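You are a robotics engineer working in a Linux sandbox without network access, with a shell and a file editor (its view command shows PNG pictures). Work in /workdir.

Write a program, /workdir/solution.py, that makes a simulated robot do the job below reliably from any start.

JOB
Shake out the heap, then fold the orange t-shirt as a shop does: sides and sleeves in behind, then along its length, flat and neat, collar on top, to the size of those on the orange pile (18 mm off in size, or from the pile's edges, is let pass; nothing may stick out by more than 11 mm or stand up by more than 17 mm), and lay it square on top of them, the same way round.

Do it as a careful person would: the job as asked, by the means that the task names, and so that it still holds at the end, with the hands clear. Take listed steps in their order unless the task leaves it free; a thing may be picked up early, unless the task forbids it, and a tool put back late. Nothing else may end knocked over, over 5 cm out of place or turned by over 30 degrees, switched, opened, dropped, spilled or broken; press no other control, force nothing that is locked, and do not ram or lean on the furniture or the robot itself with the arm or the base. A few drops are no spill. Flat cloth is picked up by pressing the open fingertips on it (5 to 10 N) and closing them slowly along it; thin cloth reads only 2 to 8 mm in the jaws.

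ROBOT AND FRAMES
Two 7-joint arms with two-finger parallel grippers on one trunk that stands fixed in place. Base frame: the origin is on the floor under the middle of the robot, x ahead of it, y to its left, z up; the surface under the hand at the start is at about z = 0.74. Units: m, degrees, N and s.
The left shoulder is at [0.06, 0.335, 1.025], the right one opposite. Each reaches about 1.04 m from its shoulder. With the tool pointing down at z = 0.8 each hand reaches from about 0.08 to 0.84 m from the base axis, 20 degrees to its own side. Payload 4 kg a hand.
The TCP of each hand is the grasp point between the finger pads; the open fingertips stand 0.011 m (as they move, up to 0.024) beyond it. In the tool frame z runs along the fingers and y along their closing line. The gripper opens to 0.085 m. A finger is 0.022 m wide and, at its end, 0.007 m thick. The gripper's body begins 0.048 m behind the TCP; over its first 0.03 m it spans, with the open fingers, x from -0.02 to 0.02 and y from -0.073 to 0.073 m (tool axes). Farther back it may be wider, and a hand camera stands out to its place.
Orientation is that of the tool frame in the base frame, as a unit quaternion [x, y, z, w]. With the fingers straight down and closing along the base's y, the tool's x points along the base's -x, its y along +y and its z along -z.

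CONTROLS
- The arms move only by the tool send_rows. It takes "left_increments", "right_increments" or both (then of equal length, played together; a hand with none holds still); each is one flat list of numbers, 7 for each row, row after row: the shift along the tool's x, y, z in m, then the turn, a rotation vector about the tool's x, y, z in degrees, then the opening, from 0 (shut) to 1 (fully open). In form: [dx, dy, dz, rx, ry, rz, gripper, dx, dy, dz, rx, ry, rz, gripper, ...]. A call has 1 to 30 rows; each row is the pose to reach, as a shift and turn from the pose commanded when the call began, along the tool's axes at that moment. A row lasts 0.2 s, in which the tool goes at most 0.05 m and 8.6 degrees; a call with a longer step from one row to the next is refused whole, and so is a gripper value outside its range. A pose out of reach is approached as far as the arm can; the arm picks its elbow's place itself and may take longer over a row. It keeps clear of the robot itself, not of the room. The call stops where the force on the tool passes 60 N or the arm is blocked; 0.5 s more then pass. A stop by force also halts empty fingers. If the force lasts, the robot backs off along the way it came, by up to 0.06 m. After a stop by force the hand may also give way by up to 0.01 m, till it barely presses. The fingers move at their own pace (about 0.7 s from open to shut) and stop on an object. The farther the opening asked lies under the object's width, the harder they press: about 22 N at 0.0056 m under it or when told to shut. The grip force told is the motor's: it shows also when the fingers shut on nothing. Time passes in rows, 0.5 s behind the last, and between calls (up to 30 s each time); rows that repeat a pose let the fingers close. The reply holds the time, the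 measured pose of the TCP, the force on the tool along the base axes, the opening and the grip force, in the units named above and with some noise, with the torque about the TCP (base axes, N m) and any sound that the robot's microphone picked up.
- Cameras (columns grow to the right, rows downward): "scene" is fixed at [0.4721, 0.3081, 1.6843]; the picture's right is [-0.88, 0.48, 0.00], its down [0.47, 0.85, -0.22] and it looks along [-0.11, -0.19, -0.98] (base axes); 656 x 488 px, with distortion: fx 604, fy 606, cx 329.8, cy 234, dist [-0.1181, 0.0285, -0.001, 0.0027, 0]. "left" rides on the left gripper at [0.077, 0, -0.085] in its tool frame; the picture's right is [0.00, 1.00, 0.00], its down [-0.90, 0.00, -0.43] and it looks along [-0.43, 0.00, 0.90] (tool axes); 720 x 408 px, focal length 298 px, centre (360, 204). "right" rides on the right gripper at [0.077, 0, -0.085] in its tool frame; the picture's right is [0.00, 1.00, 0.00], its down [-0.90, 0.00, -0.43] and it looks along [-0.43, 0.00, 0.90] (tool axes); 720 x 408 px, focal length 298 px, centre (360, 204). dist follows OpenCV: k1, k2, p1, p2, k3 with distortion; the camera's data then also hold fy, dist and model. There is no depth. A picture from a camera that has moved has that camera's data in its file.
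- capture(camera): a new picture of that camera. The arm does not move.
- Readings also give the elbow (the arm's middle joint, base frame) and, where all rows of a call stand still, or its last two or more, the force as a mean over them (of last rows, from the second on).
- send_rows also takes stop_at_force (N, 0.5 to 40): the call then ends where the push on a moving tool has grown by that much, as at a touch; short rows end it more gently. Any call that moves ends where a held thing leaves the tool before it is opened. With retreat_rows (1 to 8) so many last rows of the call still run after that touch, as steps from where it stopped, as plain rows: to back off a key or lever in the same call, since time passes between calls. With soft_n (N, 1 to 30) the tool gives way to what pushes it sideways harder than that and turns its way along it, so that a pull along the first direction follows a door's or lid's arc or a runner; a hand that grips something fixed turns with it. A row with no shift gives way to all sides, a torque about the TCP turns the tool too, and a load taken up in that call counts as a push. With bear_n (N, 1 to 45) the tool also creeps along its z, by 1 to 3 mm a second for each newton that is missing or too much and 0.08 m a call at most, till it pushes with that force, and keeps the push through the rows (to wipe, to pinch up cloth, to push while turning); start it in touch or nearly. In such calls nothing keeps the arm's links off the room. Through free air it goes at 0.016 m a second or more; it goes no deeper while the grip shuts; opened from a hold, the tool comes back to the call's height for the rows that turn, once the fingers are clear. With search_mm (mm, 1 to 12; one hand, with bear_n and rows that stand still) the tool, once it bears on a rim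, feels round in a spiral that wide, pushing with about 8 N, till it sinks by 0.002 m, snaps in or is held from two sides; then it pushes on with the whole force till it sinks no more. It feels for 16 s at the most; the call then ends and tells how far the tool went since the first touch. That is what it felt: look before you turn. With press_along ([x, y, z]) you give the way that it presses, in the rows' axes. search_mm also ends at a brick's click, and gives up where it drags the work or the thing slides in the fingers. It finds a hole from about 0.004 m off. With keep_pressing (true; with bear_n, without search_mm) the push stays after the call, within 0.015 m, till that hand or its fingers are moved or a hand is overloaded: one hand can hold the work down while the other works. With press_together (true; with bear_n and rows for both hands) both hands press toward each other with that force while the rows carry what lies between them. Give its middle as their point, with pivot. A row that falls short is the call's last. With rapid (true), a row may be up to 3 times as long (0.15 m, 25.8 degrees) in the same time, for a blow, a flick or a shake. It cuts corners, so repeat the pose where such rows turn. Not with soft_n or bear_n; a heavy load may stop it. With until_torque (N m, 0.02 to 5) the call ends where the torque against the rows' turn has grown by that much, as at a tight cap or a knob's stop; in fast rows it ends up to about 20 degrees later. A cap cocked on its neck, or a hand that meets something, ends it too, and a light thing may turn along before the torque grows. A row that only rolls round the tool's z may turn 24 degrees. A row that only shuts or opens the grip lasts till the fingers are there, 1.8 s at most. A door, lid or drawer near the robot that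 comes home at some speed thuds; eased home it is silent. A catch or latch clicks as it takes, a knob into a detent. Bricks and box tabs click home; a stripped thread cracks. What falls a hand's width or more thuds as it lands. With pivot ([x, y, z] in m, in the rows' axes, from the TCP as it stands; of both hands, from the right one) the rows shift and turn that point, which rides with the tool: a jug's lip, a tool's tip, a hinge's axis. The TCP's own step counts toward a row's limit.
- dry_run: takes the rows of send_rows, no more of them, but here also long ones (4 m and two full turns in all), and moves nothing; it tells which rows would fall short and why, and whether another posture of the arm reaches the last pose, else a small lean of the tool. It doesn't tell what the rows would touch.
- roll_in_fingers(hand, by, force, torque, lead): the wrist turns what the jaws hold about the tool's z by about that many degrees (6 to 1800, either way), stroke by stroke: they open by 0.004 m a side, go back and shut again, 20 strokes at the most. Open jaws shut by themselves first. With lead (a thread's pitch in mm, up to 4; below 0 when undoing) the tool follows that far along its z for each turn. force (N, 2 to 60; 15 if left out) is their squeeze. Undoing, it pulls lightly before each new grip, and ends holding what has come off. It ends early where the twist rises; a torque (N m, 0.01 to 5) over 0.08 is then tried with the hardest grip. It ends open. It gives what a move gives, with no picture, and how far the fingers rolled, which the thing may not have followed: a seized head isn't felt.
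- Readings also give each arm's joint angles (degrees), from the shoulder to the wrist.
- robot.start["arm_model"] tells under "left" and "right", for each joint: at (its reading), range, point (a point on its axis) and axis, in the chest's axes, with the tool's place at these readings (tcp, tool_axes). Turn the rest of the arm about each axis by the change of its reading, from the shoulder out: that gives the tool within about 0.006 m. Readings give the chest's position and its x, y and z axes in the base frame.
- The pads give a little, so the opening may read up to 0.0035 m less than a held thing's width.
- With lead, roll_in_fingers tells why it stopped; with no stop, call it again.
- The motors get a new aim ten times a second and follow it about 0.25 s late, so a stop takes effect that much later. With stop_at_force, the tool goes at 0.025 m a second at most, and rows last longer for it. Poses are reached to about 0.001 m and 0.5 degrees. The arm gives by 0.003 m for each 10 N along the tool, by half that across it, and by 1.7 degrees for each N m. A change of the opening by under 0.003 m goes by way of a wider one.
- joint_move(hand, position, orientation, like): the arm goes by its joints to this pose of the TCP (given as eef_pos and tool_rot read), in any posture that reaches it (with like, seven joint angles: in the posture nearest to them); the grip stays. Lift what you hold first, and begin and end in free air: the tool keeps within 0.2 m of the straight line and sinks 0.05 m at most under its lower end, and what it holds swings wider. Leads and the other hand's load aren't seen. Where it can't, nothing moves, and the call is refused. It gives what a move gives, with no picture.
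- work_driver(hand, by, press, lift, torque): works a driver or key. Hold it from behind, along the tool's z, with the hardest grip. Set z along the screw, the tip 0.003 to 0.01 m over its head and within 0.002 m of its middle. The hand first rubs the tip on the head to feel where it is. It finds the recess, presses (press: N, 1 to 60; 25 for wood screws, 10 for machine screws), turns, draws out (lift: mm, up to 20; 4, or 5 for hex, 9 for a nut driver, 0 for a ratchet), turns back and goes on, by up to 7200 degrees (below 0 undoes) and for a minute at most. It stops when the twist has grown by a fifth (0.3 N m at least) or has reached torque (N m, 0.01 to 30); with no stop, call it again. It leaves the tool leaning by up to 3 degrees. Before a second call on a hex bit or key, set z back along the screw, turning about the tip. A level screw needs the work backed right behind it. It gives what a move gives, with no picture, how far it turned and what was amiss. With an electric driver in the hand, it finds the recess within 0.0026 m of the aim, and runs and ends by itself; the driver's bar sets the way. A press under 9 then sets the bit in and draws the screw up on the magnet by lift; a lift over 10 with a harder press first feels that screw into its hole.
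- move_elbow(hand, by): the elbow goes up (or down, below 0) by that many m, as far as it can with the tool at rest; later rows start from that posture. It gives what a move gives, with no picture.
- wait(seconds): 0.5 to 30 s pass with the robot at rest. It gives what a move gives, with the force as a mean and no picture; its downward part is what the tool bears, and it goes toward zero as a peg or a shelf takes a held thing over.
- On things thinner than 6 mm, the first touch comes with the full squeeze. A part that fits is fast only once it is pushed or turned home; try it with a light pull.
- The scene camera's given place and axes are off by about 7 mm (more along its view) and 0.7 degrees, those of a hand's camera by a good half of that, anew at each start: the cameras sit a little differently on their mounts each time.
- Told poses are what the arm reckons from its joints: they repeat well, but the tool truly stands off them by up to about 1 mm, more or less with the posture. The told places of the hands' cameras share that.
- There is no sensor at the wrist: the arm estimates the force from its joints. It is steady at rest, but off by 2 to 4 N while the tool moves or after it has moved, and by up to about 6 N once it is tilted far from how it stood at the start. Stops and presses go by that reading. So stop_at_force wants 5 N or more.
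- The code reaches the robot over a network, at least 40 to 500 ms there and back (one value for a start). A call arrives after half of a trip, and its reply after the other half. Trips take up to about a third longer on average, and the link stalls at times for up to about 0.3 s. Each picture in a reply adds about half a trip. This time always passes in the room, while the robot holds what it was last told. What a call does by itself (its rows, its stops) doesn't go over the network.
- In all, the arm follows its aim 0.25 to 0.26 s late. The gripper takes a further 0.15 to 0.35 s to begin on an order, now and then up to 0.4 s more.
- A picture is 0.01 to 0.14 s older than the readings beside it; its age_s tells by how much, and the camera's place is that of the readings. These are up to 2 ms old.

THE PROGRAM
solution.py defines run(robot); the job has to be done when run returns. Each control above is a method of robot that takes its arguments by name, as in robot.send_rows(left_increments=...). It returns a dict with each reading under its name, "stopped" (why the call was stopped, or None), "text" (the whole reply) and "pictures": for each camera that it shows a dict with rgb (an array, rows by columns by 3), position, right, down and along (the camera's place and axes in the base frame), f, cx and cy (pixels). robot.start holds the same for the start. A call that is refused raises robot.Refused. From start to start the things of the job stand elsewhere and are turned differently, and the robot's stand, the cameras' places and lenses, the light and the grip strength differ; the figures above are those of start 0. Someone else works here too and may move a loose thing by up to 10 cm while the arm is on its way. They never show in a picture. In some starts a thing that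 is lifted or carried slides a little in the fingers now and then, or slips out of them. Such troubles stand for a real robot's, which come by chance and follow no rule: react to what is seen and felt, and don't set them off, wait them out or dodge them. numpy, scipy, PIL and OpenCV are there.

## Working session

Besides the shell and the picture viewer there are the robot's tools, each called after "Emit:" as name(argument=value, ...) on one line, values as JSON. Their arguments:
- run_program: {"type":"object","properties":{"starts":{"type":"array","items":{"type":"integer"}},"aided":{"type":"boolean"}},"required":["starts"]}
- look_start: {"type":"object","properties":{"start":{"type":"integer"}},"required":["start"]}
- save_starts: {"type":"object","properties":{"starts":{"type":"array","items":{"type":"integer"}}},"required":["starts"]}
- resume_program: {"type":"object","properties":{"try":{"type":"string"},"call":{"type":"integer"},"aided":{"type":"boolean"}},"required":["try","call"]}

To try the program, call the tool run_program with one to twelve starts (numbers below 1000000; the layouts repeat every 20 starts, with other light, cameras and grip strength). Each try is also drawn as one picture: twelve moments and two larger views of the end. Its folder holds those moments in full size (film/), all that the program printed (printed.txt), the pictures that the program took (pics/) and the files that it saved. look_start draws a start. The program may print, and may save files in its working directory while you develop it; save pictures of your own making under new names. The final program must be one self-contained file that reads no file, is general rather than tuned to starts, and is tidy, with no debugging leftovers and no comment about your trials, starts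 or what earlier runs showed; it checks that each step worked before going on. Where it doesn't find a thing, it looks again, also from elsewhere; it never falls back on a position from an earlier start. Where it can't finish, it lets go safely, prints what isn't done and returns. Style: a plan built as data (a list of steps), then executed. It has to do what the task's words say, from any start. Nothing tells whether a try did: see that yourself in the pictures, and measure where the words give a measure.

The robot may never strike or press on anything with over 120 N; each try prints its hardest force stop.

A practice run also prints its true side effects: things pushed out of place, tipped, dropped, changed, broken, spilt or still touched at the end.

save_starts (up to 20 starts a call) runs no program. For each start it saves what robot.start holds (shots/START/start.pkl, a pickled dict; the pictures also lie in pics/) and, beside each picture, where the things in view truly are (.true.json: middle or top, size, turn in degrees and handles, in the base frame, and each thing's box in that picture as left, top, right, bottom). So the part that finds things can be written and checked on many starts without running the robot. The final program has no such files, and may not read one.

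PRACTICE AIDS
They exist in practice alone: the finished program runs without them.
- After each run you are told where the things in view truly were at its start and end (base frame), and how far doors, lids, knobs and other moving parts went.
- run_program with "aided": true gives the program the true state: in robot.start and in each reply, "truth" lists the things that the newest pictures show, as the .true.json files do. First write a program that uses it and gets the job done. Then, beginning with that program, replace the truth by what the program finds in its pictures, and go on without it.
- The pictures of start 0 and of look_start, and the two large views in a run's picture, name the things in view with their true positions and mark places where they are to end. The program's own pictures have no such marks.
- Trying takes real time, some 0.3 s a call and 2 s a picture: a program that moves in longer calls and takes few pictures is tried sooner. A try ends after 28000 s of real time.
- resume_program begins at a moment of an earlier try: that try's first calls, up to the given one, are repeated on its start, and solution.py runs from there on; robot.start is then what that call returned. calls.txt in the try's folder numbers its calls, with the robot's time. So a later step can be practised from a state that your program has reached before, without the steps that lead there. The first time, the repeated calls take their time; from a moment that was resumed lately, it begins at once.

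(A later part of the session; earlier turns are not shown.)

```bash
cd /workdir/dev; sed -n 250,480p core/c_2job.py; cat core/dbg.py; cat x13.py
```

```text
        hands = self.hands
        hands.nip(bites, force=9, tilt=5)
        ends = {}
        for hand in bites:
            out, across = crease.local(hands.tip(hand)[:2])
            ends[hand] = above(crease.world(*vec(-out, across) + misses[hand]), 0.018)
        hands.turn_over(ends, leans or {hand: hands.pose[hand].lean for hand in bites}, rise)
        hands.slip_off(-crease.along)

    def fold_right(self):
        frame = self.spine(1, -1)
        out = frame.across
        bites = {"left": self.corner_bite(frame, 1, depth=0.02), "right": self.sleeve_bite(frame, 1)}
        leans = {"left": pointing(AHEAD + 1.2 * out, 35), "right": pointing(-out, 15)}
        self.fold(Frame(frame.world(0, self.half_width), out), bites, {"left": (0.0, 0), "right": (0.018, 0)}, leans)
        self.look()

    def slide(self, frame, goals, spots, poses):
        """Slides the shirt so that its frame comes to each of `goals` in turn. The hands press at their `spots` in it."""
        shifts = [{hand: goal.world(*spots[hand]) - frame.world(*spots[hand]) for hand in HANDS} for goal in goals]
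        self.hands.slide(poses, shifts)

    def place_beside_pile(self):
        beside = max(self.pile.world(*self.pile_size / 2 * (end, 1))[1] for end in (1, -1))
        return Frame(vec(max(0.78, self.lane.origin[0] + 0.53), beside + self.half_width + 0.04), -AHEAD)

    def slide_over(self):
        """Slides the shirt up to the pile, within the right hand's reach. It ends straight across, so the left sleeve trails out flat."""
        frame, goal = self.spine(1), self.place_beside_pile()
        halfway = Frame(vec(goal.origin[0], (goal.origin[1] + 2 * frame.origin[1]) / 3), goal.along)
        spots = {"left": (0.06, 0.08), "right": (0.39, 0.075)}
        poses = {"left": touching("left", above(frame.world(*spots["left"]), 0.004), -180, 10, (20, 0)),
                 "right": touching("right", above(frame.world(*spots["right"]), 0.004), -90, 10, (0, 30))}
        self.slide(frame, (halfway, goal), spots, poses)
        self.look(goal.world(0.25, -0.05))

    def fold_left_sleeve(self):
        frame = self.spine(1)
        crease = Frame(frame.world(0.36, -self.half_width), -frame.across)
        self.fold(crease, {"left": self.sleeve_bite(frame, -1)}, {"left": (0.012, 0.008)})
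        self.look(frame.world(0.25, 0))

    def fold_left_hem(self):
        """Folds in the hem corner that the sleeve has left lying, and draws the side seam straight by it."""
        frame = self.spine(1)
        if not self.is_strip():
            crease = Frame(frame.world(0, -self.half_width), -frame.across)
            self.fold(crease, {"left": self.corner_bite(frame, -1, depth=0.02)}, {"left": (0.0, -0.01)})
            self.look(frame.world(0.25, 0))

    def fold_length(self):
        """Folds the collar over to the hem, in a low roll that keeps the sleeves in their place."""
        frame = self.spine(1, -1)
        length = self.length(frame)
        top = Frame(frame.world(length, 0), -frame.along)
        neck = np.mean([top.local(self.shirt.tip(frame.along + side * frame.across / 4))[1] for side in (1, -1)])
        bites = self.end_bites(top, np.clip(neck, -0.012, 0.012) + vec(0.064, -0.064), 0.028)
        self.fold(Frame(frame.world(length / 2, 0), frame.along), bites, {"left": (-0.004, -0.002), "right": (-0.004, 0.002)}, rise=0.33)
        self.look_closely(frame.world(length / 4, 0))

    # ---- onto the pile

    def place_behind_pile(self):
        return Frame(self.pile.world(self.pile_size[0] + GAP_TO_PILE, 0), self.pile.along)

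    def slide_behind(self):
        """Slides the folded shirt round the pile's corner until it lies in line with the pile."""
        self.find_pile()
        frame, goal = self.shirt.rectangle(AHEAD)[0], self.place_behind_pile()
        along, across = goal.local(frame.origin)
        clear = Frame(goal.world(max(0.0, along / 2), across if along < 0 else across / 2), goal.along)
        spots = {"left": (-0.02, 0.065), "right": (-0.02, -0.075)}
        poses = {hand: touching(hand, above(frame.world(*spots[hand]), 0.016), way - 180, 10, 30 * heading(way))
                 for hand, way in (("left", -35), ("right", 30))}
        self.slide(frame, (clear, goal), spots, poses)
        self.look_closely(goal.origin)

    def lay_on_pile(self):
        """Takes the shirt by its fold and draws it up onto the pile, flat all the way."""
        hands = self.hands
        self.find_pile()
        packet, size = self.shirt.rectangle(self.pile.along)
        hands.nip(self.end_bites(Frame(packet.world(-size[0] / 2, 0), packet.along), (0.075, -0.075), 0.03), force=9, tilt=8)
        starts = dict(hands.pose)
        turn = bearing(self.pile.along) - bearing(packet.along)

        def held(along, height):
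            leg = {}
            for hand, start in starts.items():
                tip = above(self.pile.world(*packet.local(start.tip[:2]) + (along, 0)), height)
                leg[hand] = dict(tip=tip, yaw=start.yaw + turn, lean=least_lean(hand, tip, start.lean))
            return leg

        first = self.pile.local(packet.origin)[0]
        self.pile_is_covered = True
        hands.move(held(first - 0.03, PILE_TOP + 0.05), held(first - 0.12, PILE_TOP + 0.08), held(0.06, PILE_TOP + 0.06),
                   held(0.0, PILE_TOP + 0.022), step=0.02)
        hands.slip_off(-self.pile.along)

    def let_go(self):
        """Lays down in the lane whatever hangs from a hand, and takes the open hands out of the way."""
        hands = self.hands
        held = [hand for hand in hands.holding() if hands.tip(hand)[2] > TABLE + 0.035][:1]
        free = [hand for hand in HANDS if hand not in held]
        hands.move({"rows": 4, **{hand: dict(grip=NIP_OPENING) for hand in free}},
                   {hand: dict(tip=above(hands.tip(hand), max(0.12, hands.tip(hand)[2] - TABLE))) for hand in free})
        hands.ease()
        hands.move({hand: PARK[hand] for hand in free})
        for hand in held:
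            hands.move({hand: dict(tip=above(hands.tip(hand), 0.45))}, {hand: dict(tip=above(self.lane.world(0.4, -0.1), 0.45))},
                       {hand: dict(tip=above(self.lane.world(0.2, -0.08), 0.03))})
            hands.release([hand])

    # ---- checks

    def sees_shirt(self):
        return bool(self.sighting) or self.pile_is_covered

    def is_spread(self):
        """Face down, with a straight hem farthest."""
        return bool(self.shirt.hem(AHEAD)) and len(self.shirt.lettering) < 80

    def is_long(self, frame):
        return abs(self.length(frame) / self.pile_size[0] - 2.1) < 0.13

    def sleeve_is_out(self, frame, side):
        body = np.median(self.shirt.edge(frame, vec(0, side), 0.05, 0.25)[:, 1])
        return side * (frame.local(self.shirt.tip(side * frame.across))[1] - body) > 0.055

    def crease_is_true(self, frame, side, start=0.02):
        crease = side * self.shirt.edge(frame, vec(0, side), start, self.length(frame) - 0.06)[:, 1]
        return abs(crease - self.half_width).max() < 0.012

    def is_flat(self):
        frame = self.spine(1, -1)
        return self.is_spread() and self.is_long(frame) and self.sleeve_is_out(frame, 1) and self.sleeve_is_out(frame, -1)

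    def is_half_folded(self):
        frame = self.spine(1)
        return self.is_long(frame) and self.crease_is_true(frame, 1) and self.sleeve_is_out(frame, -1)

    def is_beside_pile(self):
        return self.is_half_folded() and np.linalg.norm(self.spine(1).origin - self.place_beside_pile().origin) < 0.03

    def has_sleeves_in(self):
        frame = self.spine(1)
        return self.is_long(frame) and self.crease_is_true(frame, 1) and self.crease_is_true(frame, -1, 0.3)

    def is_strip(self):
        frame = self.spine(1, -1)
        return self.is_long(frame) and self.crease_is_true(frame, 1) and self.crease_is_true(frame, -1)

    def has_size(self):
        frame, size = self.shirt.rectangle(AHEAD)
        return len(self.shirt.lettering) > 100 and abs(size - self.pile_size).max() < 0.014 and self.shirt.sticks_out(frame, size) < 0.01

    def is_neat(self):
        return self.has_size() and self.stands_up(self.shirt, 0.0) < 0.016

    def is_behind_pile(self):
        frame, goal = self.shirt.rectangle(AHEAD)[0], self.place_behind_pile()
        return self.has_size() and np.linalg.norm(frame.origin - goal.origin) < 0.025 and frame.along @ goal.along > np.cos(0.12)

    def is_on_pile(self):
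        if not self.pile_is_covered:
            return False
        patch = self.find_folded(PILE_TOP + PACKET_RIM)
        return patch.sticks_out(self.pile, self.pile_size) < 0.014 and self.stands_up(patch, PILE_TOP) < 0.016


# ---------------------------------------------------------------- the plan

@dataclass
class Step:
    name: str
    do: Callable
    check: Callable
    tries: int = 2


PLAN = [
    Step("find the pile and the heap", Job.survey, Job.sees_shirt, 3),
    Step("shake out the heap", Job.shake_out, Job.is_spread, 12),
    Step("lay the shirt flat, face down", Job.lay_flat, Job.is_flat, 4),
    Step("fold in the right side and sleeve", Job.fold_right, Job.is_half_folded),
    Step("slide the shirt up to the pile", Job.slide_over, Job.is_beside_pile),
    Step("fold in the left sleeve", Job.fold_left_sleeve, Job.has_sleeves_in),
    Step("fold in the left side", Job.fold_left_hem, Job.is_strip),
    Step("fold the shirt along its length", Job.fold_length, Job.is_neat),
    Step("slide it in line with the pile", Job.slide_behind, Job.is_behind_pile, 3),
    Step("lay it on the pile", Job.lay_on_pile, Job.is_on_pile),
]


def succeeds(job, action):
    """Runs a step or a check."""
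    try:
        result = action(job)
        return result is None or bool(result)
    except (Trouble, job.robot.Refused) as trouble:
        print(f"{action.__name__}: {trouble}.")
        return False


def next_step(job, failed, tried):
    """The step that follows the last one whose result stands, if it has tries left. A survey that worked is kept."""
    for at in range(failed + 1, 0, -1):
        if (at > failed or tried[at] < PLAN[at].tries) and succeeds(job, PLAN[at - 1].check):
            return at
    return 0 if failed == 0 and tried[0] < PLAN[0].tries else None


def run(robot):
    job, tried, at = Job(robot), [0] * len(PLAN), 0
    while at < len(PLAN):
        step = PLAN[at]
        tried[at:] = [tried[at] + 1] + [0] * (len(PLAN) - at - 1)
        if succeeds(job, step.do) and succeeds(job, step.check):
            at += 1
            continue
        print(f"Not right yet: {step.name}.")
        succeeds(job, Job.take_stock)
        failed, at = at, next_step(job, at, tried)
        if at is None:
            print("Not done:", "; ".join(step.name for step in PLAN[failed:]))
            return
    print("The shirt lies folded on the pile.")


# ---------------------------------------------------------------- development hooks
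import os, pickle, time, traceback
T0 = time.time()
def say(*a):
    with open("log.txt", "a") as f: f.write(" ".join(map(str, a)) + "\n")
class Spy:
    def __init__(s, robot): s.r = robot; s.start = robot.start; s.Refused = robot.Refused; s.n = 0; s.last = robot.start; s.truth = robot.start.get("truth"); s.calls = 0
    def __getattr__(s, name):
        def call(**kw):
            import sys
            rep = getattr(s.r, name)(**kw); s.calls += 1
            names = [f.name for f in traceback.extract_stack()[:-1] if f.name not in ("call", "send", "move", "<module>", "run", "picture", "photo", "find", "_run_code", "_run_module_as_main", "main", "<listcomp>", "<lambda>", "_run")]
            if name == "capture":
                s.n += 1; s.truth = rep.get("truth")
                if "Mock" not in type(s.r).__name__:
                    pickle.dump({"pic": rep["pictures"][kw["camera"]], "truth": s.truth, "state": {k: v for k, v in s.last.items() if k not in ("pictures", "truth")}}, open(f"cap_{s.n:03d}_{kw['camera']}_{(names or [0])[-1]}.pkl", "wb"))
                t = next((t for t in s.truth or [] if t["name"] == "orange t-shirt"), None)
                say(f"#{s.calls} cap {s.n} {kw['camera']} {'/'.join(names[-3:])}", f"open {t['lies_open']} top {t['top_z']}" if t and "lies_open" in t else "")
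            else:
                s.last = rep
                say(f"#{s.calls} r{time.time()-T0:.0f} t{rep['t']:.0f} {'/'.join(names[-3:])} " + " ".join(f"{h[0].upper()}{np.round(rep[h+'_eef_pos'],3).tolist()} w{rep[h+'_gripper_width']*1000:.1f} F{np.linalg.norm(rep[h+'_force']):.0f}" + (f" J{np.round(rep[h+'_joint angles'][4:]).astype(int).tolist()}" if rep[h+'_joint angles'][5] < 0 or abs(rep[h+'_joint angles'][6]) > 160 or name == "joint_move" else "") + (f" E{np.round(rep[h+'_elbow'],2).tolist()}" if name == "move_elbow" or rep[h+'_elbow'][1] < -0.35 else "") for h in HANDS if h + "_increments" in kw or kw.get("hand") == h), ("STOP " + rep["stopped"][:110]) if rep["stopped"] else "", *[l[:200] for l in rep["text"].split("\n") if "out of reach" in l])
            return rep
        return call
real_run = run
def run(robot):
    try: main(Spy(robot))
    except Exception as e:
        say(traceback.format_exc()); _print("EXC", repr(e)[:100])
def state(j): say("STATE", dict(lane=j.lane.origin.round(4).tolist(), lw=round(float(j.lane_width), 3), pile=j.pile.origin.round(4).tolist(), pa=j.pile.along.round(4).tolist(), ps=j.pile_size.round(4).tolist(), mount=j.mount.round(5).tolist()))
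def restore(robot, d):
    j = Job(robot); j.lane = Frame(vec(*d["lane"]), AHEAD); j.lane_width = d["lw"]; j.near_edge = d['lane'][0]; j.left_border = d['lane'][1] + d['lw'] / 2; j.pile = Frame(vec(*d["pile"]), vec(*d["pa"])); j.pile_size = vec(*d["ps"]); j.mount = vec(*d["mount"]); j.mount_known = True
    return j
S15 = dict(lane=[0.218, 0.336], lw=0.56, pile=[0.3996, -0.0767], pa=[0.9864, 0.1644], ps=[0.2331, 0.2111], mount=[-0.0045, 0.002, 0.0024, -0.001, -0.0016, -0.0042])
def stereo(j, xy, h=0.36):
    for d in (-1, 1): j.photo(vec(*xy) + d * vec(0.035, 0.035) + vec(0, 0.04), h, -90)
def peek(j, tag=""):
    j.robot.capture(camera="scene"); t = next((t for t in j.robot.truth or [] if t["name"] == "orange t-shirt"), None)
    if t:
        c = np.array(t["own_corners"]); n = np.array(t["neck"]); m = c[:2].mean(0); across = unit(c[0] - c[1]) * np.sign(c[0, 1] - c[1, 1]); down = unit(n - m); nor = unit(np.cross(down, across))
        s = c[2:][np.argsort(-c[2:, 1])]
        say("PEEK", tag, "neck", n.tolist(), "tips(out of plane +x/up, across)", [(int(1000 * (p - m) @ nor), int(1000 * (p - n) @ across)) for p in s], "z", s[:, 2].tolist())
def metrics(j, name):
    s = j.sighting; mm = lambda v: np.round(np.asarray(v) * 1000).astype(int).tolist(); out = {}
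    try:
        if name in ("lay_flat", "fold_right", "slide_over", "fold_left_sleeve", "fold_left_hem"):
            f = j.spine(1, -1) if name in ("lay_flat", "fold_left_hem") else j.spine(1)
            out = dict(o=mm(f.origin), b=round(float(bearing(-f.along)), 1), L=mm(j.length(f)), let=len(s.lettering))
            for side in (1, -1): out[side] = [mm(side * np.median(s.edge(f, vec(0, side), a, a + 0.02)[:, 1])) for a in (0.02, 0.12, 0.24, 0.33, 0.42)] + [mm(side * f.local(s.tip(side * f.across))[1])]
            out["hem"] = [mm(np.median(s.edge(f, vec(-1, 0), c - 0.01, c + 0.01)[:, 0])) for c in (-0.085, 0, 0.085)]
        elif name in ("fold_length", "slide_behind", "lay_on_pile"):
            if name == "lay_on_pile": s = j.find_folded(PILE_TOP + PACKET_RIM)
            f, size = s.rectangle(AHEAD); ref = j.pile if name == "lay_on_pile" else j.place_behind_pile()
            out = dict(size=mm(size), box=mm(s.box(AHEAD)[1]), out=mm(s.sticks_out(f, size)), off=mm(ref.local(f.origin)), turn=round(float(bearing(f.along) - bearing(ref.along)), 1), let=mm(f.local(s.lettering.mean(0))), pile=mm(j.pile_size))
    except Exception as e: out["exc"] = repr(e)[:60]
    say("M", name, out)
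_su = Job.stands_up
def stands_up(j, patch, base):
    v = _su(j, patch, base); say("M stands_up", round(float(v) * 1000)); return v
Job.stands_up = stands_up
def chain(j, first, last=99):
    for do, check in [(p.do, p.check) for p in PLAN[first + 1:last + 1]]:
        do(j); metrics(j, do.__name__)
        try: ok = bool(check(j))
        except Trouble as e: ok = repr(e)
        say("CHECK", check.__name__, ok)
        if do is Job.fold_length and not j.has_size(): j.stands_up(j.shirt, 0)
        if do is Job.lay_on_pile and ok is not True: j.stands_up(j.find_folded(PILE_TOP + PACKET_RIM), PILE_TOP)
_print = print
def print(*a): say("PRINT", *a)
class Cut(Exception): pass
def instrument(lenient_from=99, tmax=1e9):
    for k, p in enumerate(PLAN):
        def do(j, f=p.do):
            if j.hands.reply["t"] > tmax and f.__name__ in ("shake_out", "lay_flat"): raise Cut("time")
            say("STEP", f.__name__, "call", j.robot.calls, "t", round(j.hands.reply["t"]))
            f(j); metrics(j, f.__name__)
            if f.__name__ in ("survey", "shake_out"): state(j)
        def check(j, f=p.check, k=k, nm=p.do.__name__):
            import sys
            fresh = sys._getframe(2).f_code.co_name == "run"
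            try: ok = bool(f(j))
            except Trouble as e: ok = False; say("CHECKEXC", repr(e))
            say("CHECK", f.__name__, ok, "" if fresh else "(back)")
            if fresh and k >= lenient_from and not ok:
                if nm == "fold_length" and not j.has_size(): j.stands_up(j.shirt, 0)
                if nm == "lay_on_pile" and j.find_folded(PILE_TOP + PACKET_RIM).sticks_out(j.pile, j.pile_size) >= 0.014: j.stands_up(j.find_folded(PILE_TOP + PACKET_RIM), PILE_TOP)
                return True
            return ok
        do.__name__, check.__name__ = p.do.__name__, p.check.__name__
        p.do, p.check = do, check
def main(robot):
    instrument(lenient_from=3, tmax=420); real_run(robot)
```

```bash
cd /workdir/dev; cat m7.py; cat mock.py; cat smoke.py
```

```text
exec(open("/workdir/dev/m3.py").read().split("\nif __name__")[0])
LAY=LAY+((2,.205,.35,(.54,-.03,20)),(4,.205,.35,(.50,-.09,-9)))
def rect(f,a=.12,c=.107): return patch([f.world(-a,-c),f.world(a,-c),f.world(a,c),f.world(-a,c)])
g['relief']=lambda *a: np.zeros(5)
if __name__=='__main__':
  for L in (LAY if len(sys.argv)<2 else [LAY[int(sys.argv[1])]]):
    print('--',L); m,j=job(*L); W=j.lane.world; j.mount_known=True
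    if len(sys.argv)>2: show(m)
    f=Frame(W(max(.53,.76-L[1]),-.025),heading(182)); f2=j.place_beside_pile()
    st=iter([shirt_poly(f,1,1),shirt_poly(f,0,1),shirt_poly(f2,0,1),shirt_poly(f2,0,1),shirt_poly(f2,0,0),rect(Frame(f2.world(.12,0),AHEAD)),rect(j.place_behind_pile())])
    def fs(near,plane,vps):
        for v in vps[:2 if plane<.01 else 1]: j.photo(*v)
        j.sighting=next(st); return j.sighting
    def ff(plane): j.photo(j.pile.origin+(0,.06),.44,-180); return rect(j.pile)
    j.find_shirt=fs; j.find_folded=ff; j.find_pile=lambda: ff(0); j.look()
    for name,do,check in [(p.name,p.do,p.check) for p in PLAN[3:]]:
        try: do(j); check(j)
        except Trouble as e: print(name,'TROUBLE',e)
        if do is Job.fold_length: j.stands_up(j.shirt,0)
    j.let_go(); print(m.t)
import pickle, numpy as np, sys
from scipy.spatial.transform import Rotation as Rot
S0=pickle.load(open('/workdir/shots/0/start.pkl','rb'))
def rodr(a,t):
    K=np.array([[0,-a[2],a[1]],[a[2],0,-a[0]],[-a[1],a[0],0]]); return np.eye(3)+np.sin(t)*K+(1-np.cos(t))*K@K
M={h:(np.array(S0['arm_model'][h]['point']),np.array([a/np.linalg.norm(a) for a in np.array(S0['arm_model'][h]['axis'])]),np.array(S0['arm_model'][h]['at']),np.array(S0['arm_model'][h]['tcp']),np.array(S0['arm_model'][h]['tool_axes']).T) for h in('left','right')}
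C=np.array([0,0,1.025])
def fk(h,q):
    P,Ax,at,tcp,T=M[h]; R=np.eye(3); t=np.zeros(3); pts=[]; axes=[]
    for i in range(7):
        pts.append(R@P[i]+t+C); axes.append(R@Ax[i]); r=rodr(Ax[i],np.radians(q[i]-at[i])); t=R@(P[i]-r@P[i])+t; R=R@r
    return R@tcp+t+C, R@T, np.array(pts), np.array(axes)
def step(h,q,p,R):
    q=np.array(q,float)
    for _ in range(30):
        a,Q,pts,ax=fk(h,q); e=np.r_[p-a,Rot.from_matrix(R@Q.T).as_rotvec()*0.3]
        n=np.linalg.norm(e)
        if n<2e-4: break
        if n>0.02: e*=0.02/n
        J=np.r_[np.cross(ax,a-pts).T,ax.T*0.3]
        q+=np.degrees(J.T@np.linalg.solve(J@J.T+1e-4*np.eye(6),e))
    return q,n
def segd(a,b,c,d):
    u=np.linspace(0,1,12)[:,None]; return np.linalg.norm((a+u*(b-a))[:,None]-(c+u*(d-c))[None],axis=2).min()
def caps(h,q):
    p,R,pts,_=fk(h,q); z=R[:,2]; x=R[:,0]
    return [('base',pts[0],pts[1],.05),('upper',pts[1],pts[3],.05),('fore',pts[3],pts[5],.045),('wrist',pts[5],p-.08*z,.045),('cam',p-.09*z+.08*x,p-.16*z+.06*x,.025),('fing',p-.08*z,p+.015*z,.02)]
class Refused(Exception): pass
class Mock:
    Refused=Refused
    def __init__(s,n=0,truth=None,q=None):
        s.start=pickle.load(open(f'/workdir/shots/{n}/start.pkl','rb')); s.q=q or {h:np.array(s.start[h+'_joint angles']) for h in('left','right')}
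        s.g={h:1.0 for h in s.q}; s.t=0; s.n=0; s.truth=truth; s.start['truth']=truth; s.warn=[]; s.quiet=False; s.start.update(s.reply())
    def reply(s):
        d={'t':s.t,'stopped':None,'text':'','pictures':{}}
        for h in s.q:
            p,R,pts,_=fk(h,s.q[h]); d.update({h+'_eef_pos':list(p),h+'_tool_rot':list(Rot.from_matrix(R).as_quat()),h+'_force':[0,0,0],h+'_gripper_width':max(0.004,0.085*s.g[h]),h+'_joint angles':s.q[h].round(1).tolist(),h+'_elbow':pts[3].round(3).tolist()})
        return d
    def capture(s,camera): return {'pictures':{camera:s.start['pictures'].get(camera) if s.start['pictures'] else None},'truth':s.truth}
    def joint_move(s,hand,position,orientation,like):
        s.q[hand]=like
        for _ in range(5): s.q[hand],e=step(hand,s.q[hand],np.array(position),Rot.from_quat(orientation).as_matrix())
        return s.reply()
    def move_elbow(s,hand,by):
        q=np.array(s.q[hand],float); p,R,pts,_=fk(hand,q); goal=pts[3][2]+by
        for _ in range(150):
            a,Q,pts,ax=fk(hand,q); J=np.r_[np.cross(ax,a-pts).T,ax.T]; n=np.linalg.svd(J)[2][-1]
            dz=np.cross(ax[:3],pts[3]-pts[:3])[:,2]@n[:3]
            if abs(dz)<0.004 or pts[3][2]>=goal: break
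            q,_=step(hand,q+np.sign(dz)*n*1.5,p,R)
        s.q[hand]=q; s.t+=1.5; s.elb=getattr(s,'elb',0)+1
        return s.reply()
    def wait(s,seconds): return s.reply()
    def send_rows(s,left_increments=None,right_increments=None,rapid=False,**kw):
        s.n+=1; rows={h:np.reshape(r,(-1,7)) for h,r in(('left',left_increments),('right',right_increments)) if r is not None}
        base={h:fk(h,s.q[h])[:2] for h in rows}; n=len(next(iter(rows.values()))); assert n<=30; w={}
        for h,r in rows.items():
            r0=np.r_[np.zeros((1,7)),r]; k=3 if rapid else 1
            assert np.linalg.norm(np.diff(r0[:,:3],axis=0),axis=1).max()<=0.05*k,'step'
            RR=Rot.from_rotvec(r0[:,3:6],degrees=True); assert np.degrees((RR[:-1].inv()*RR[1:]).magnitude()).max()<=8.6*k,'turn'
        for i in range(n):
            for h,r in rows.items():
                p0,R0=base[h]; s.q[h],e=step(h,s.q[h],p0+R0@r[i,:3],R0@Rot.from_rotvec(r[i,3:6],degrees=True).as_matrix()); s.g[h]=r[i,6]; q=s.q[h]
                pts=fk(h,q)[2]
                for name,bad,v in(('err',e>2e-3,e),('j2',q[1]<0,q[1]),('j4',not 15<q[3]<144,q[3]),('j6',abs(q[5])>113,q[5]),('j7',abs(q[6])>168,q[6]),('j5',abs(q[4])>160,q[4]),('j3',abs(q[2])>70,q[2]),('wall',pts[3:,1].min()<-0.385,pts[3:,1].min())):
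                    if bad: w[h+' '+name]=(i,round(float(v),3))
                for nm,a,b,rad in caps(h,q)[2:5]:
                    if min(a[2],b[2])-rad<0.745: w[h+' table '+nm]=(i,round(float(min(a[2],b[2])-rad),3))
            cl,cr=caps('left',s.q['left']),caps('right',s.q['right'])
            d=min((segd(a[1],a[2],b[1],b[2])-a[3]-b[3],a[0],b[0]) for a in cl for b in cr)
            if d[0]<0.05 and d[0]<w.get('arms',(0,1))[1]: w['arms']=(i,round(float(d[0]),3),d[1],d[2])
        s.t+=0.2*n+0.7
        if w:
            s.warn.append(w)
            if not s.quiet:
                import traceback; fr=[f for f in traceback.extract_stack() if f.filename=='sol' and f.name not in('call','send','move')][::-1]
                seen=s.__dict__.setdefault('seen',{}); w={k:v[1:] for k,v in w.items() if k not in seen or (k=='arms' and v[1]<seen[k][0]-0.005 or k=='arms' and s.n-seen['n']>3)}; seen.update(w)
                if 'arms' in w: seen['n']=s.n
                if w: print('call',s.n,'/'.join(f.name for f in fr[:3]),w)
        return s.reply()
def load(path='/workdir/solution.py'):
    g={}; exec(compile(open(path).read(),'sol','exec'),g); return g
"""runs solution.run on the mock, feeding it the captures of an earlier run in order"""
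import sys,os,glob; sys.path.insert(0,'/workdir/dev'); os.chdir('/workdir/tmp')
from mock import *
g=load(); m=Mock(15); m.quiet=True
caps_=iter(sorted(glob.glob('/workdir/runs/'+(sys.argv[1] if len(sys.argv)>1 else '017_start0')+'/cap*left*.pkl')))
class End(BaseException): pass
def capture(camera):
    f=next(caps_,None)
    if f is None: raise End()
    return {'pictures':{camera:pickle.load(open(f,'rb'))['pic']},'truth':None}
m.capture=capture
if os.path.exists('log.txt'): os.remove('log.txt')
try: g['run'](m)
except End: pass
if os.path.exists('log.txt'): print(''.join(l[:170] if len(l)<171 else l[:170]+'\n' for l in open('log.txt') if not l.startswith('#'))[-1800:])
```

```bash
cd /workdir/dev; cat m2.py; echo ------; cat m3.py; echo ------; cat m8.py; echo -----; cat st.py; echo ----; cat sq.py; echo ----; cat v.py; echo ---; cat pk.py; cat pv.py
```

```text
"""kinematic check of the primitives on the arm mock, with made-up shirts"""
import sys,os; sys.path.insert(0,'/workdir/dev'); os.chdir('/workdir/tmp')
from mock import *
g=load(); globals().update({k:v for k,v in g.items() if not k.startswith("__") and k!="print"})
def patch(poly):
    m=np.zeros(GRID.shape[:2],np.uint8); cv2.fillPoly(m,[np.round((np.array(poly)-GRID[0,0])/CELL).astype(np.int32)[:,::-1]],1); v=TopView(0); v.seen[:]=True; return Patch(v,m>0)
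def job(n,near,yc,pile):
    m=Mock(n); j=Job(m); j.lane=Frame(vec(near,yc),AHEAD); j.lane_width=0.56; j.pile=Frame(vec(*pile[:2]),heading(pile[2])); j.pile_size=vec(.234,.21)
    g['Photo']=lambda p:None
    return m,j
LAY=((1,.205,.35,(.37,-.07,3)),(14,.305,.31,(.543,-.087,6)),(5,.205,.37,(.414,-.054,27)),(3,.205,.35,(.393,-.039,-9)))
if __name__=='__main__':
  for L in LAY:
    print('--',L); m,j=job(*L); W=j.lane.world
    j.photo((.51,.5),.56,-90)
    for o in (0, 0.06), (0.12, 0.06), (-0.08, -0.04), (0.05, 0.15): j.photo(j.pile.origin+o,.44,-180)
    for a,c in (0, 0.06), (0, -0.1), (0.12, 0.16), (0.0, -0.22): j.photo(W(.3+a,c),.56,-90)
    for tip,out in ((W(.25,-.12),vec(0,-1)),(W(.08,-.25),vec(0,-1)),(W(.45,-.17),unit(vec(1,-1)))):
        j.hands.nip({'left':Bite(tip,out,.034,90)}); j.draw_out(); j.photo(W(.3,.06),.56,-90)
    for l,r in ((W(.15,.2),W(.48,-.2)),(W(.08,.25),W(.42,-.08)),(W(.42,.08),W(.08,-.25)),(W(.08,.2),W(.56,-.14))):
        try: j.hands.nip({'left':Bite(l,unit(l-r),.034,90),'right':Bite(r,unit(r-l),.034,90)})
        except Trouble as e: print(e); continue
        j.lay_toward_robot(); j.photo(W(.3,.06),.56,-90)
    for along, across, height, yaw in (0.42, 0.05, 0.56, -90), (0.33, 0.0, 0.4, -180), (0.3, -0.05, 0.56, -270): j.photo(W(along,across),height,yaw)
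    j.mount_known=True
    def look(): j.photo(W(.3,.06),.56,-90); return patch([W(.44,.17),W(.45,-.17),W(.1,-.17),W(.1,.17)])
    j.look=look; j.lay_flat(); print('t',m.t)
------
exec(open('/workdir/dev/m2.py').read().split("\nif __name__")[0])
g['say']=lambda *a:None; g['peek']=lambda *a:None
def shirt_poly(f,l=1,r=1,a0=0):
    P=[(0,.172),(.29,.181),(.289,.2),(.38,.245),(.42,.184),(.468,.1),(.495,.054)]; F=[(a0,.105),(.465,.105),(.495,.054)]
    return patch([f.world(a,c) for a,c in (P if l else F)]+[f.world(a,-c) for a,c in (P if r else F)[::-1]])
def show(m):
    sr=m.send_rows; me=m.move_elbow
    def s(**k):
        r=sr(**k); print(m.n,[round(v) for v in m.q['left']],[round(v) for v in m.q['right']]); return r
    def e(**k):
        r=me(**k); print('elbow',k['hand'],[round(v) for v in m.q[k['hand']]]); return r
    m.send_rows=s; m.move_elbow=e
if __name__=='__main__':
  for L in LAY[:int(sys.argv[1]) if len(sys.argv)>1 else 9]:
    print('--',L); m,j=job(*L); W=j.lane.world; j.mount_known=True
    if len(sys.argv)>2: show(m)
    y=max(j.pile.world(*j.pile_size/2*(e,1))[1] for e in (1,-1))+.145
    f=Frame(W(max(.51,.73-L[1]),-.025),heading(182)); f2=Frame(vec(max(.79,L[1]+.53),y),heading(180)); st=iter([(f,1,1),(f,0,1),(f2,0,1),(f2,0,0),(f2,0,0,.25),(f2,0,0)])
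    def look(a=.3,h=.56,p=0,across=0): j.photo(W(a,.06+across),h,-90); j.shirt=shirt_poly(*next(st)); return j.shirt
    j.look=look; j.find_pile=lambda: j.photo(j.pile.origin+(0,.06),.44,-180); look(); j.fold_right(); j.slide_over(); j.fold_left(); j.fold_length(); j.lay_on_pile(); j.find_pile(); print(m.elb, m.t)
------
exec(open("/workdir/dev/m3.py").read().split("\nif __name__")[0])
for L in LAY:
    print('--',L); m,j=job(*L); W=j.lane.world
    j.photo((.51,.5),.56,-90)
    def look(*a):
        j.photo(W(.3,.06),.56,-90); j.sighting=patch([W(.44,.17),W(.45,-.17),W(.1,-.17),W(.1,.17)]); return j.sighting
    j.look=look; look()
    for tip,out in ((W(.25,-.12),vec(0,-1)),(W(.08,-.25),vec(0,-1)),(W(.45,-.17),unit(vec(1,-1)))):
        j.hands.nip({'left':Bite(tip,out,.034,90)}); j.draw_out(); look()
    for l,r in ((W(.15,.2),W(.48,-.2)),(W(.08,.25),W(.42,-.08)),(W(.42,.08),W(.08,-.25)),(W(.08,.2),W(.56,-.14))):
        try: j.hands.nip({'left':Bite(l,unit(l-r),.034,90),'right':Bite(r,unit(r-l),.034,90)})
        except Trouble as e: print(e); continue
        j.lay_toward_robot(); look()
    j.lay_flat(); print('t',m.t)
    print('recover'); j.pile_is_covered=True; j.sighting=None; j.hands.nip({'left':j.first_bite()}); j.draw_out(); look()
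    P=j.place_behind_pile(); j.sighting=patch([P.world(a,c) for a,c in((-.12,-.1),(.12,-.1),(.12,.1),(-.12,.1))])
    try: b=j.first_bite(); print(b.edge); j.hands.nip({'left':b}); j.draw_out()
    except Trouble as e: print(e)
    for xy in (.13,-.3),(0,-.22),(.12,.16): j.photo(W(.3+xy[0],xy[1]),.56,-90)
-----
"""st.py run starts: one line per start with the steps, times and outcomes"""
import sys,glob,re
for s in sys.argv[2].split(','):
    for d in sorted(glob.glob(f'/workdir/runs/{sys.argv[1]}_start{s}'),key=lambda d:int(d.split('start')[-1])):
        out=[]; lays=''
        for l in open(d+'/log.txt'):
            if l.startswith('STEP'): w=l.split(); out.append(f"{w[1].replace('fold_','').replace('slide_','s_')}@{w[3]}"); lays=''
            elif l.startswith('CHECK ') and '(back)' not in l: out[-1]+='' if 'True' in l else '!'
            elif l.startswith('PRINT') and 'Not right' not in l: out[-1]+='['+l[6:].strip().split(': ')[-1][:44]+']'
            elif 'draw_out/release' in l: out[-1]+='d'
            elif 'lay_toward_robot/release' in l: out[-1]+='l'
            elif 'STOP' in l and 'as much as was asked' not in l: out[-1]+='<'+l.split()[0]+' '+l.split('STOP')[1][:30]+'>'
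        print(d.split('start')[-1]+':',' '.join(out[1:]))
----
"""sq.py run starts [regex of the preceding action] : one row per start: first look after each action"""
exec(open('/workdir/dev/pv.py').read())
import re,argparse
ap=argparse.ArgumentParser(); ap.add_argument('run'); ap.add_argument('starts'); ap.add_argument('pat',nargs='?',default='draw_out|lay_toward|lay_flat'); ap.add_argument('-c',type=int,default=10); ap.add_argument('-H',type=int,default=150); ap.add_argument('-b',default='0.18,0.86,0.02,0.68'); ap.add_argument('-f',action='store_true'); ap.add_argument('-z',type=float,default=0.744); ap.add_argument('-l',type=int,default=99); ap.add_argument('-m',action='store_true')
a=ap.parse_args(); ims=[];lab=[]
for s in a.starts.split(','):
    for d in sorted(glob.glob(f'/workdir/runs/{a.run}_start{s}'),key=lambda d:int(d.split('start')[-1])):
        last=None; row=[]
        for l in open(d+'/log.txt'):
            m=re.search(r"(\w+)/(release|slip_off) |(\w+)/slide/slide ",l)
            if m: last=(m.group(1) or m.group(3)) if m.group(1)!='fold' else re.search(r'(\w+)/fold/',l).group(1)
            m=re.match(r'#(\d+) cap (\d+) ',l)
            if m and last and 'find_folded' not in l:
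                if re.search(a.pat,last):
                    f=glob.glob(d+f'/cap_{int(m.group(2)):03d}*')[0]; b=tuple(map(float,a.b.split(','))); D=Draw(f,b,a.H,a.z); im=D.im if a.m else ortho(pic_of(f),*b,a.z,D.res)
                    row.append((im,f"{d.split('start')[-1]} #{m.group(1)} {last.replace('fold_','')[:8]}"))
                last=None
        row=row[-a.l:]
        if not a.f: row=row[:a.c]; row+=[(np.zeros_like(row[0][0]),'')]*(a.c-len(row))
        ims+=[r[0] for r in row]; lab+=[r[1] for r in row]
mont(ims,min(a.c,len(ims)),None,labels=lab)
----
"""v.py run starts [regex]: metrics, checks and stops of the logs"""
import sys,glob,re
pat=sys.argv[3] if len(sys.argv)>3 else r'^M |^CHECK|^TROUBLE|STOP (?!.*as much as was asked)|Error|Trouble|out of reach|J\['
for s in sys.argv[2].split(','):
    for d in sorted(glob.glob(f'/workdir/runs/{sys.argv[1]}_start{s}')):
        print('==',d[14:])
        for l in open(d+'/log.txt'):
            if re.search(pat,l): print(re.sub(r"['{}]",'',l.rstrip()).replace(', ',' ').replace(': ',':')[:230])
---
"""pk.py run starts [-l n] : stereo pictures + heights of the stands_up pairs (auto-centred)"""
exec(open('/workdir/dev/hm.py').read().split("if __name__")[0])
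ap=argparse.ArgumentParser(); ap.add_argument('run'); ap.add_argument('starts'); ap.add_argument('-H',type=int,default=300); ap.add_argument('-c',type=int,default=6); ap.add_argument('-l',type=int,default=99); ap.add_argument('-k',default='')
a=ap.parse_args(); ims=[]; lab=[]
for s in a.starts.split(','):
    for d in sorted(glob.glob(f'/workdir/runs/{a.run}_start{s}')):
        fs=sorted(glob.glob(d+'/cap*stands_up.pkl')); t=open(d+'/log.txt').read(); m=re.findall(r"'mount': (\[[^]]*\])",t)
        mount=np.array(ast.literal_eval(m[-1])) if m else np.array([-0.0045,0.002,0.0024,-0.001,-0.0016,-0.0042]) if s=='15' else np.zeros(6)
        prs=list(zip(fs[::2],fs[1::2]))[-a.l:]
        if a.k: prs=[prs[int(k)] for k in a.k.split(',') if -len(prs)<=int(k)<len(prs)]
        for f1,f2 in prs:
            p1,p2=cap(f1)['pic'],cap(f2)['pic']; z=0.04 if p2['position'][2]>TABLE+0.42 else 0.0; c0=np.array(p2['position'][:2])-(0.04,0.01); b=(c0[0]-.15,c0[0]+.15,c0[1]-.14,c0[1]+.14)
            h,col=relief(p1,p2,b,mount,z0=z,z1=z+0.06); o=ndimage.binary_fill_holes(col[...,2].astype(int)-col[...,0]>55)
            c=cv2.applyColorMap(np.clip((h-z)/0.05*255,0,255).astype(np.uint8),cv2.COLORMAP_TURBO); c[~o]=200
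            for i in range(50): c[-8:,i*4:i*4+4]=cv2.applyColorMap(np.uint8([[i*255//50]]),cv2.COLORMAP_TURBO)[0,0]*(i%10!=0)
            oo=ndimage.binary_erosion(o,iterations=6); print(f1.split('/')[-2],f1.split('/')[-1][:7],'h 10/50/90/99',np.round((np.percentile(h[oo],[10,50,90,99])-z)*1000))
            v=TopView(z+0.014); v.points=np.dstack([*np.meshgrid(np.arange(b[1],b[0],-.001),np.arange(b[3],b[2],-.001),indexing='ij'),np.full(h.shape,TABLE+z+.014)]); r,cc=(x.astype(np.float32) for x in Photo(p2).pixels(v.points,mount))
            ims+=[cv2.remap(p2['rgb'],cc,r,cv2.INTER_CUBIC)[...,::-1].copy(),c]; lab+=[d[14:].replace('_start','s')+' '+f1.split('/')[-1][4:7],'']
mont(ims,min(a.c,len(ims)),a.H,labels=lab)
import sys; sys.path.insert(0,'/workdir/dev')
from mont import *; from vis import *
exec(''.join(open(f).read() for f in sorted(glob.glob('/workdir/dev/core/[a-c]_*.py'))))
def pic_of(f): return load(f) if f.endswith('png') else cap(f)['pic']
def view_of(f,h=0.004,mount=np.zeros(6)):
    v=TopView(h); v.add(Photo(pic_of(f)),mount); return v
class Draw:
    def __init__(s,f,b=(0.15,0.88,0.0,0.70),H=400,z=0.744):
        s.x1,s.y1=b[1],b[3]; s.res=(b[1]-b[0])/H; s.im=grid(ortho(pic_of(f),*b,z,s.res),s.x1,s.y1,s.res)
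    def px(s,p): return (int(round((s.y1-p[1])/s.res)),int(round((s.x1-p[0])/s.res)))
    def dots(s,P,c=(0,255,0),r=0):
        for p in P: cv2.circle(s.im,s.px(p),r,c,-1)
    def line(s,a,b,c=(0,255,255)): cv2.line(s.im,s.px(a),s.px(b),c,1,cv2.LINE_AA)
```

View /workdir/start0/pics/000_scene.png

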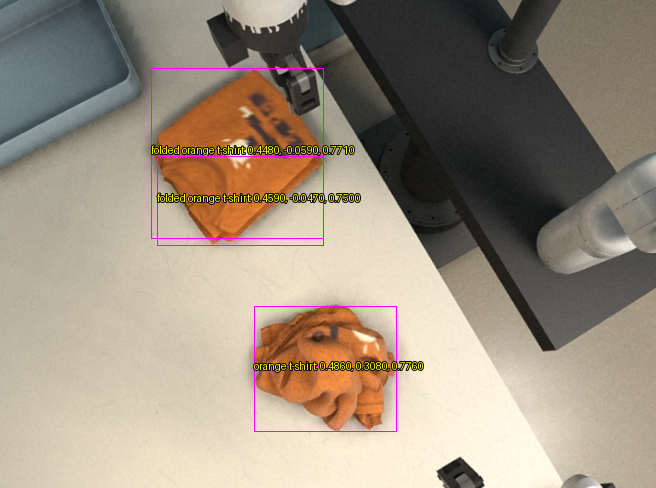

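```bash
cd /workdir/dev; python3 st.py 050 '*'; python3 sq.py 050 '*' 'lay_flat' -f -c 7 -H 230 -l 2
```

```text
0: shake_out@8dl lay_flat@39! lay_flat@57! lay_flat@75 right@85 s_over@92 left_sleeve@99! left_hem@105! length@111[the left hand has no cloth in it.] shake_out@121dllld[the left hand has no cloth in it.]
1: shake_out@11dl[the left hand has no cloth in it.] shake_out@46ddlll lay_flat@115! shake_out@132dll lay_flat@166 right@173 s_over@180 left_sleeve@187 left_hem@193! length@199! s_behind@209! lay_on_pile@217![The shirt lies folded on the pile.]
2: shake_out@10dll lay_flat@57! shake_out@71dll lay_flat@107 right@116 s_over@123 left_sleeve@130 left_hem@136! length@144[the left hand has no cloth in it.][a move fell short (out of reach).][fold the shirt along its length; slide it in]
3: shake_out@9dl<#33  stopped in row 13 (left hand)>ldldll lay_flat@112! shake_out@130dddddllldl
4: shake_out@11dll lay_flat@60! shake_out@77dll lay_flat@112 right@121 s_over@128 left_sleeve@135 left_hem@142! length@148! s_behind@158! lay_on_pile@170![The shirt lies folded on the pile.]
5: shake_out@12dll lay_flat@57! shake_out@75dll lay_flat@110 right@120 s_over@127! left_sleeve@138 left_hem@144! length@150! s_behind@160! lay_on_pile@170<#173  stopped in row 17 (left hand)>[the force on the tool passed its limit at 60]
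6: shake_out@11dll lay_flat@56! shake_out@73dllldllldl
7: shake_out@6dlllddddllld! shake_out@148dddlll
8: shake_out@6dll lay_flat@52! shake_out@70dddlll lay_flat@136! shake_out@154ddll
9: shake_out@11ddll lay_flat@68! lay_flat@87! lay_flat@105 right@114 s_over@121 left_sleeve@128 left_hem@134 length@140! s_behind@150! lay_on_pile@158![the cloth is not in sight.]
13: shake_out@7dll lay_flat@53! shake_out@71dllldll
14: shake_out@9ddllldll lay_flat@121! lay_flat@139! lay_flat@159!
```

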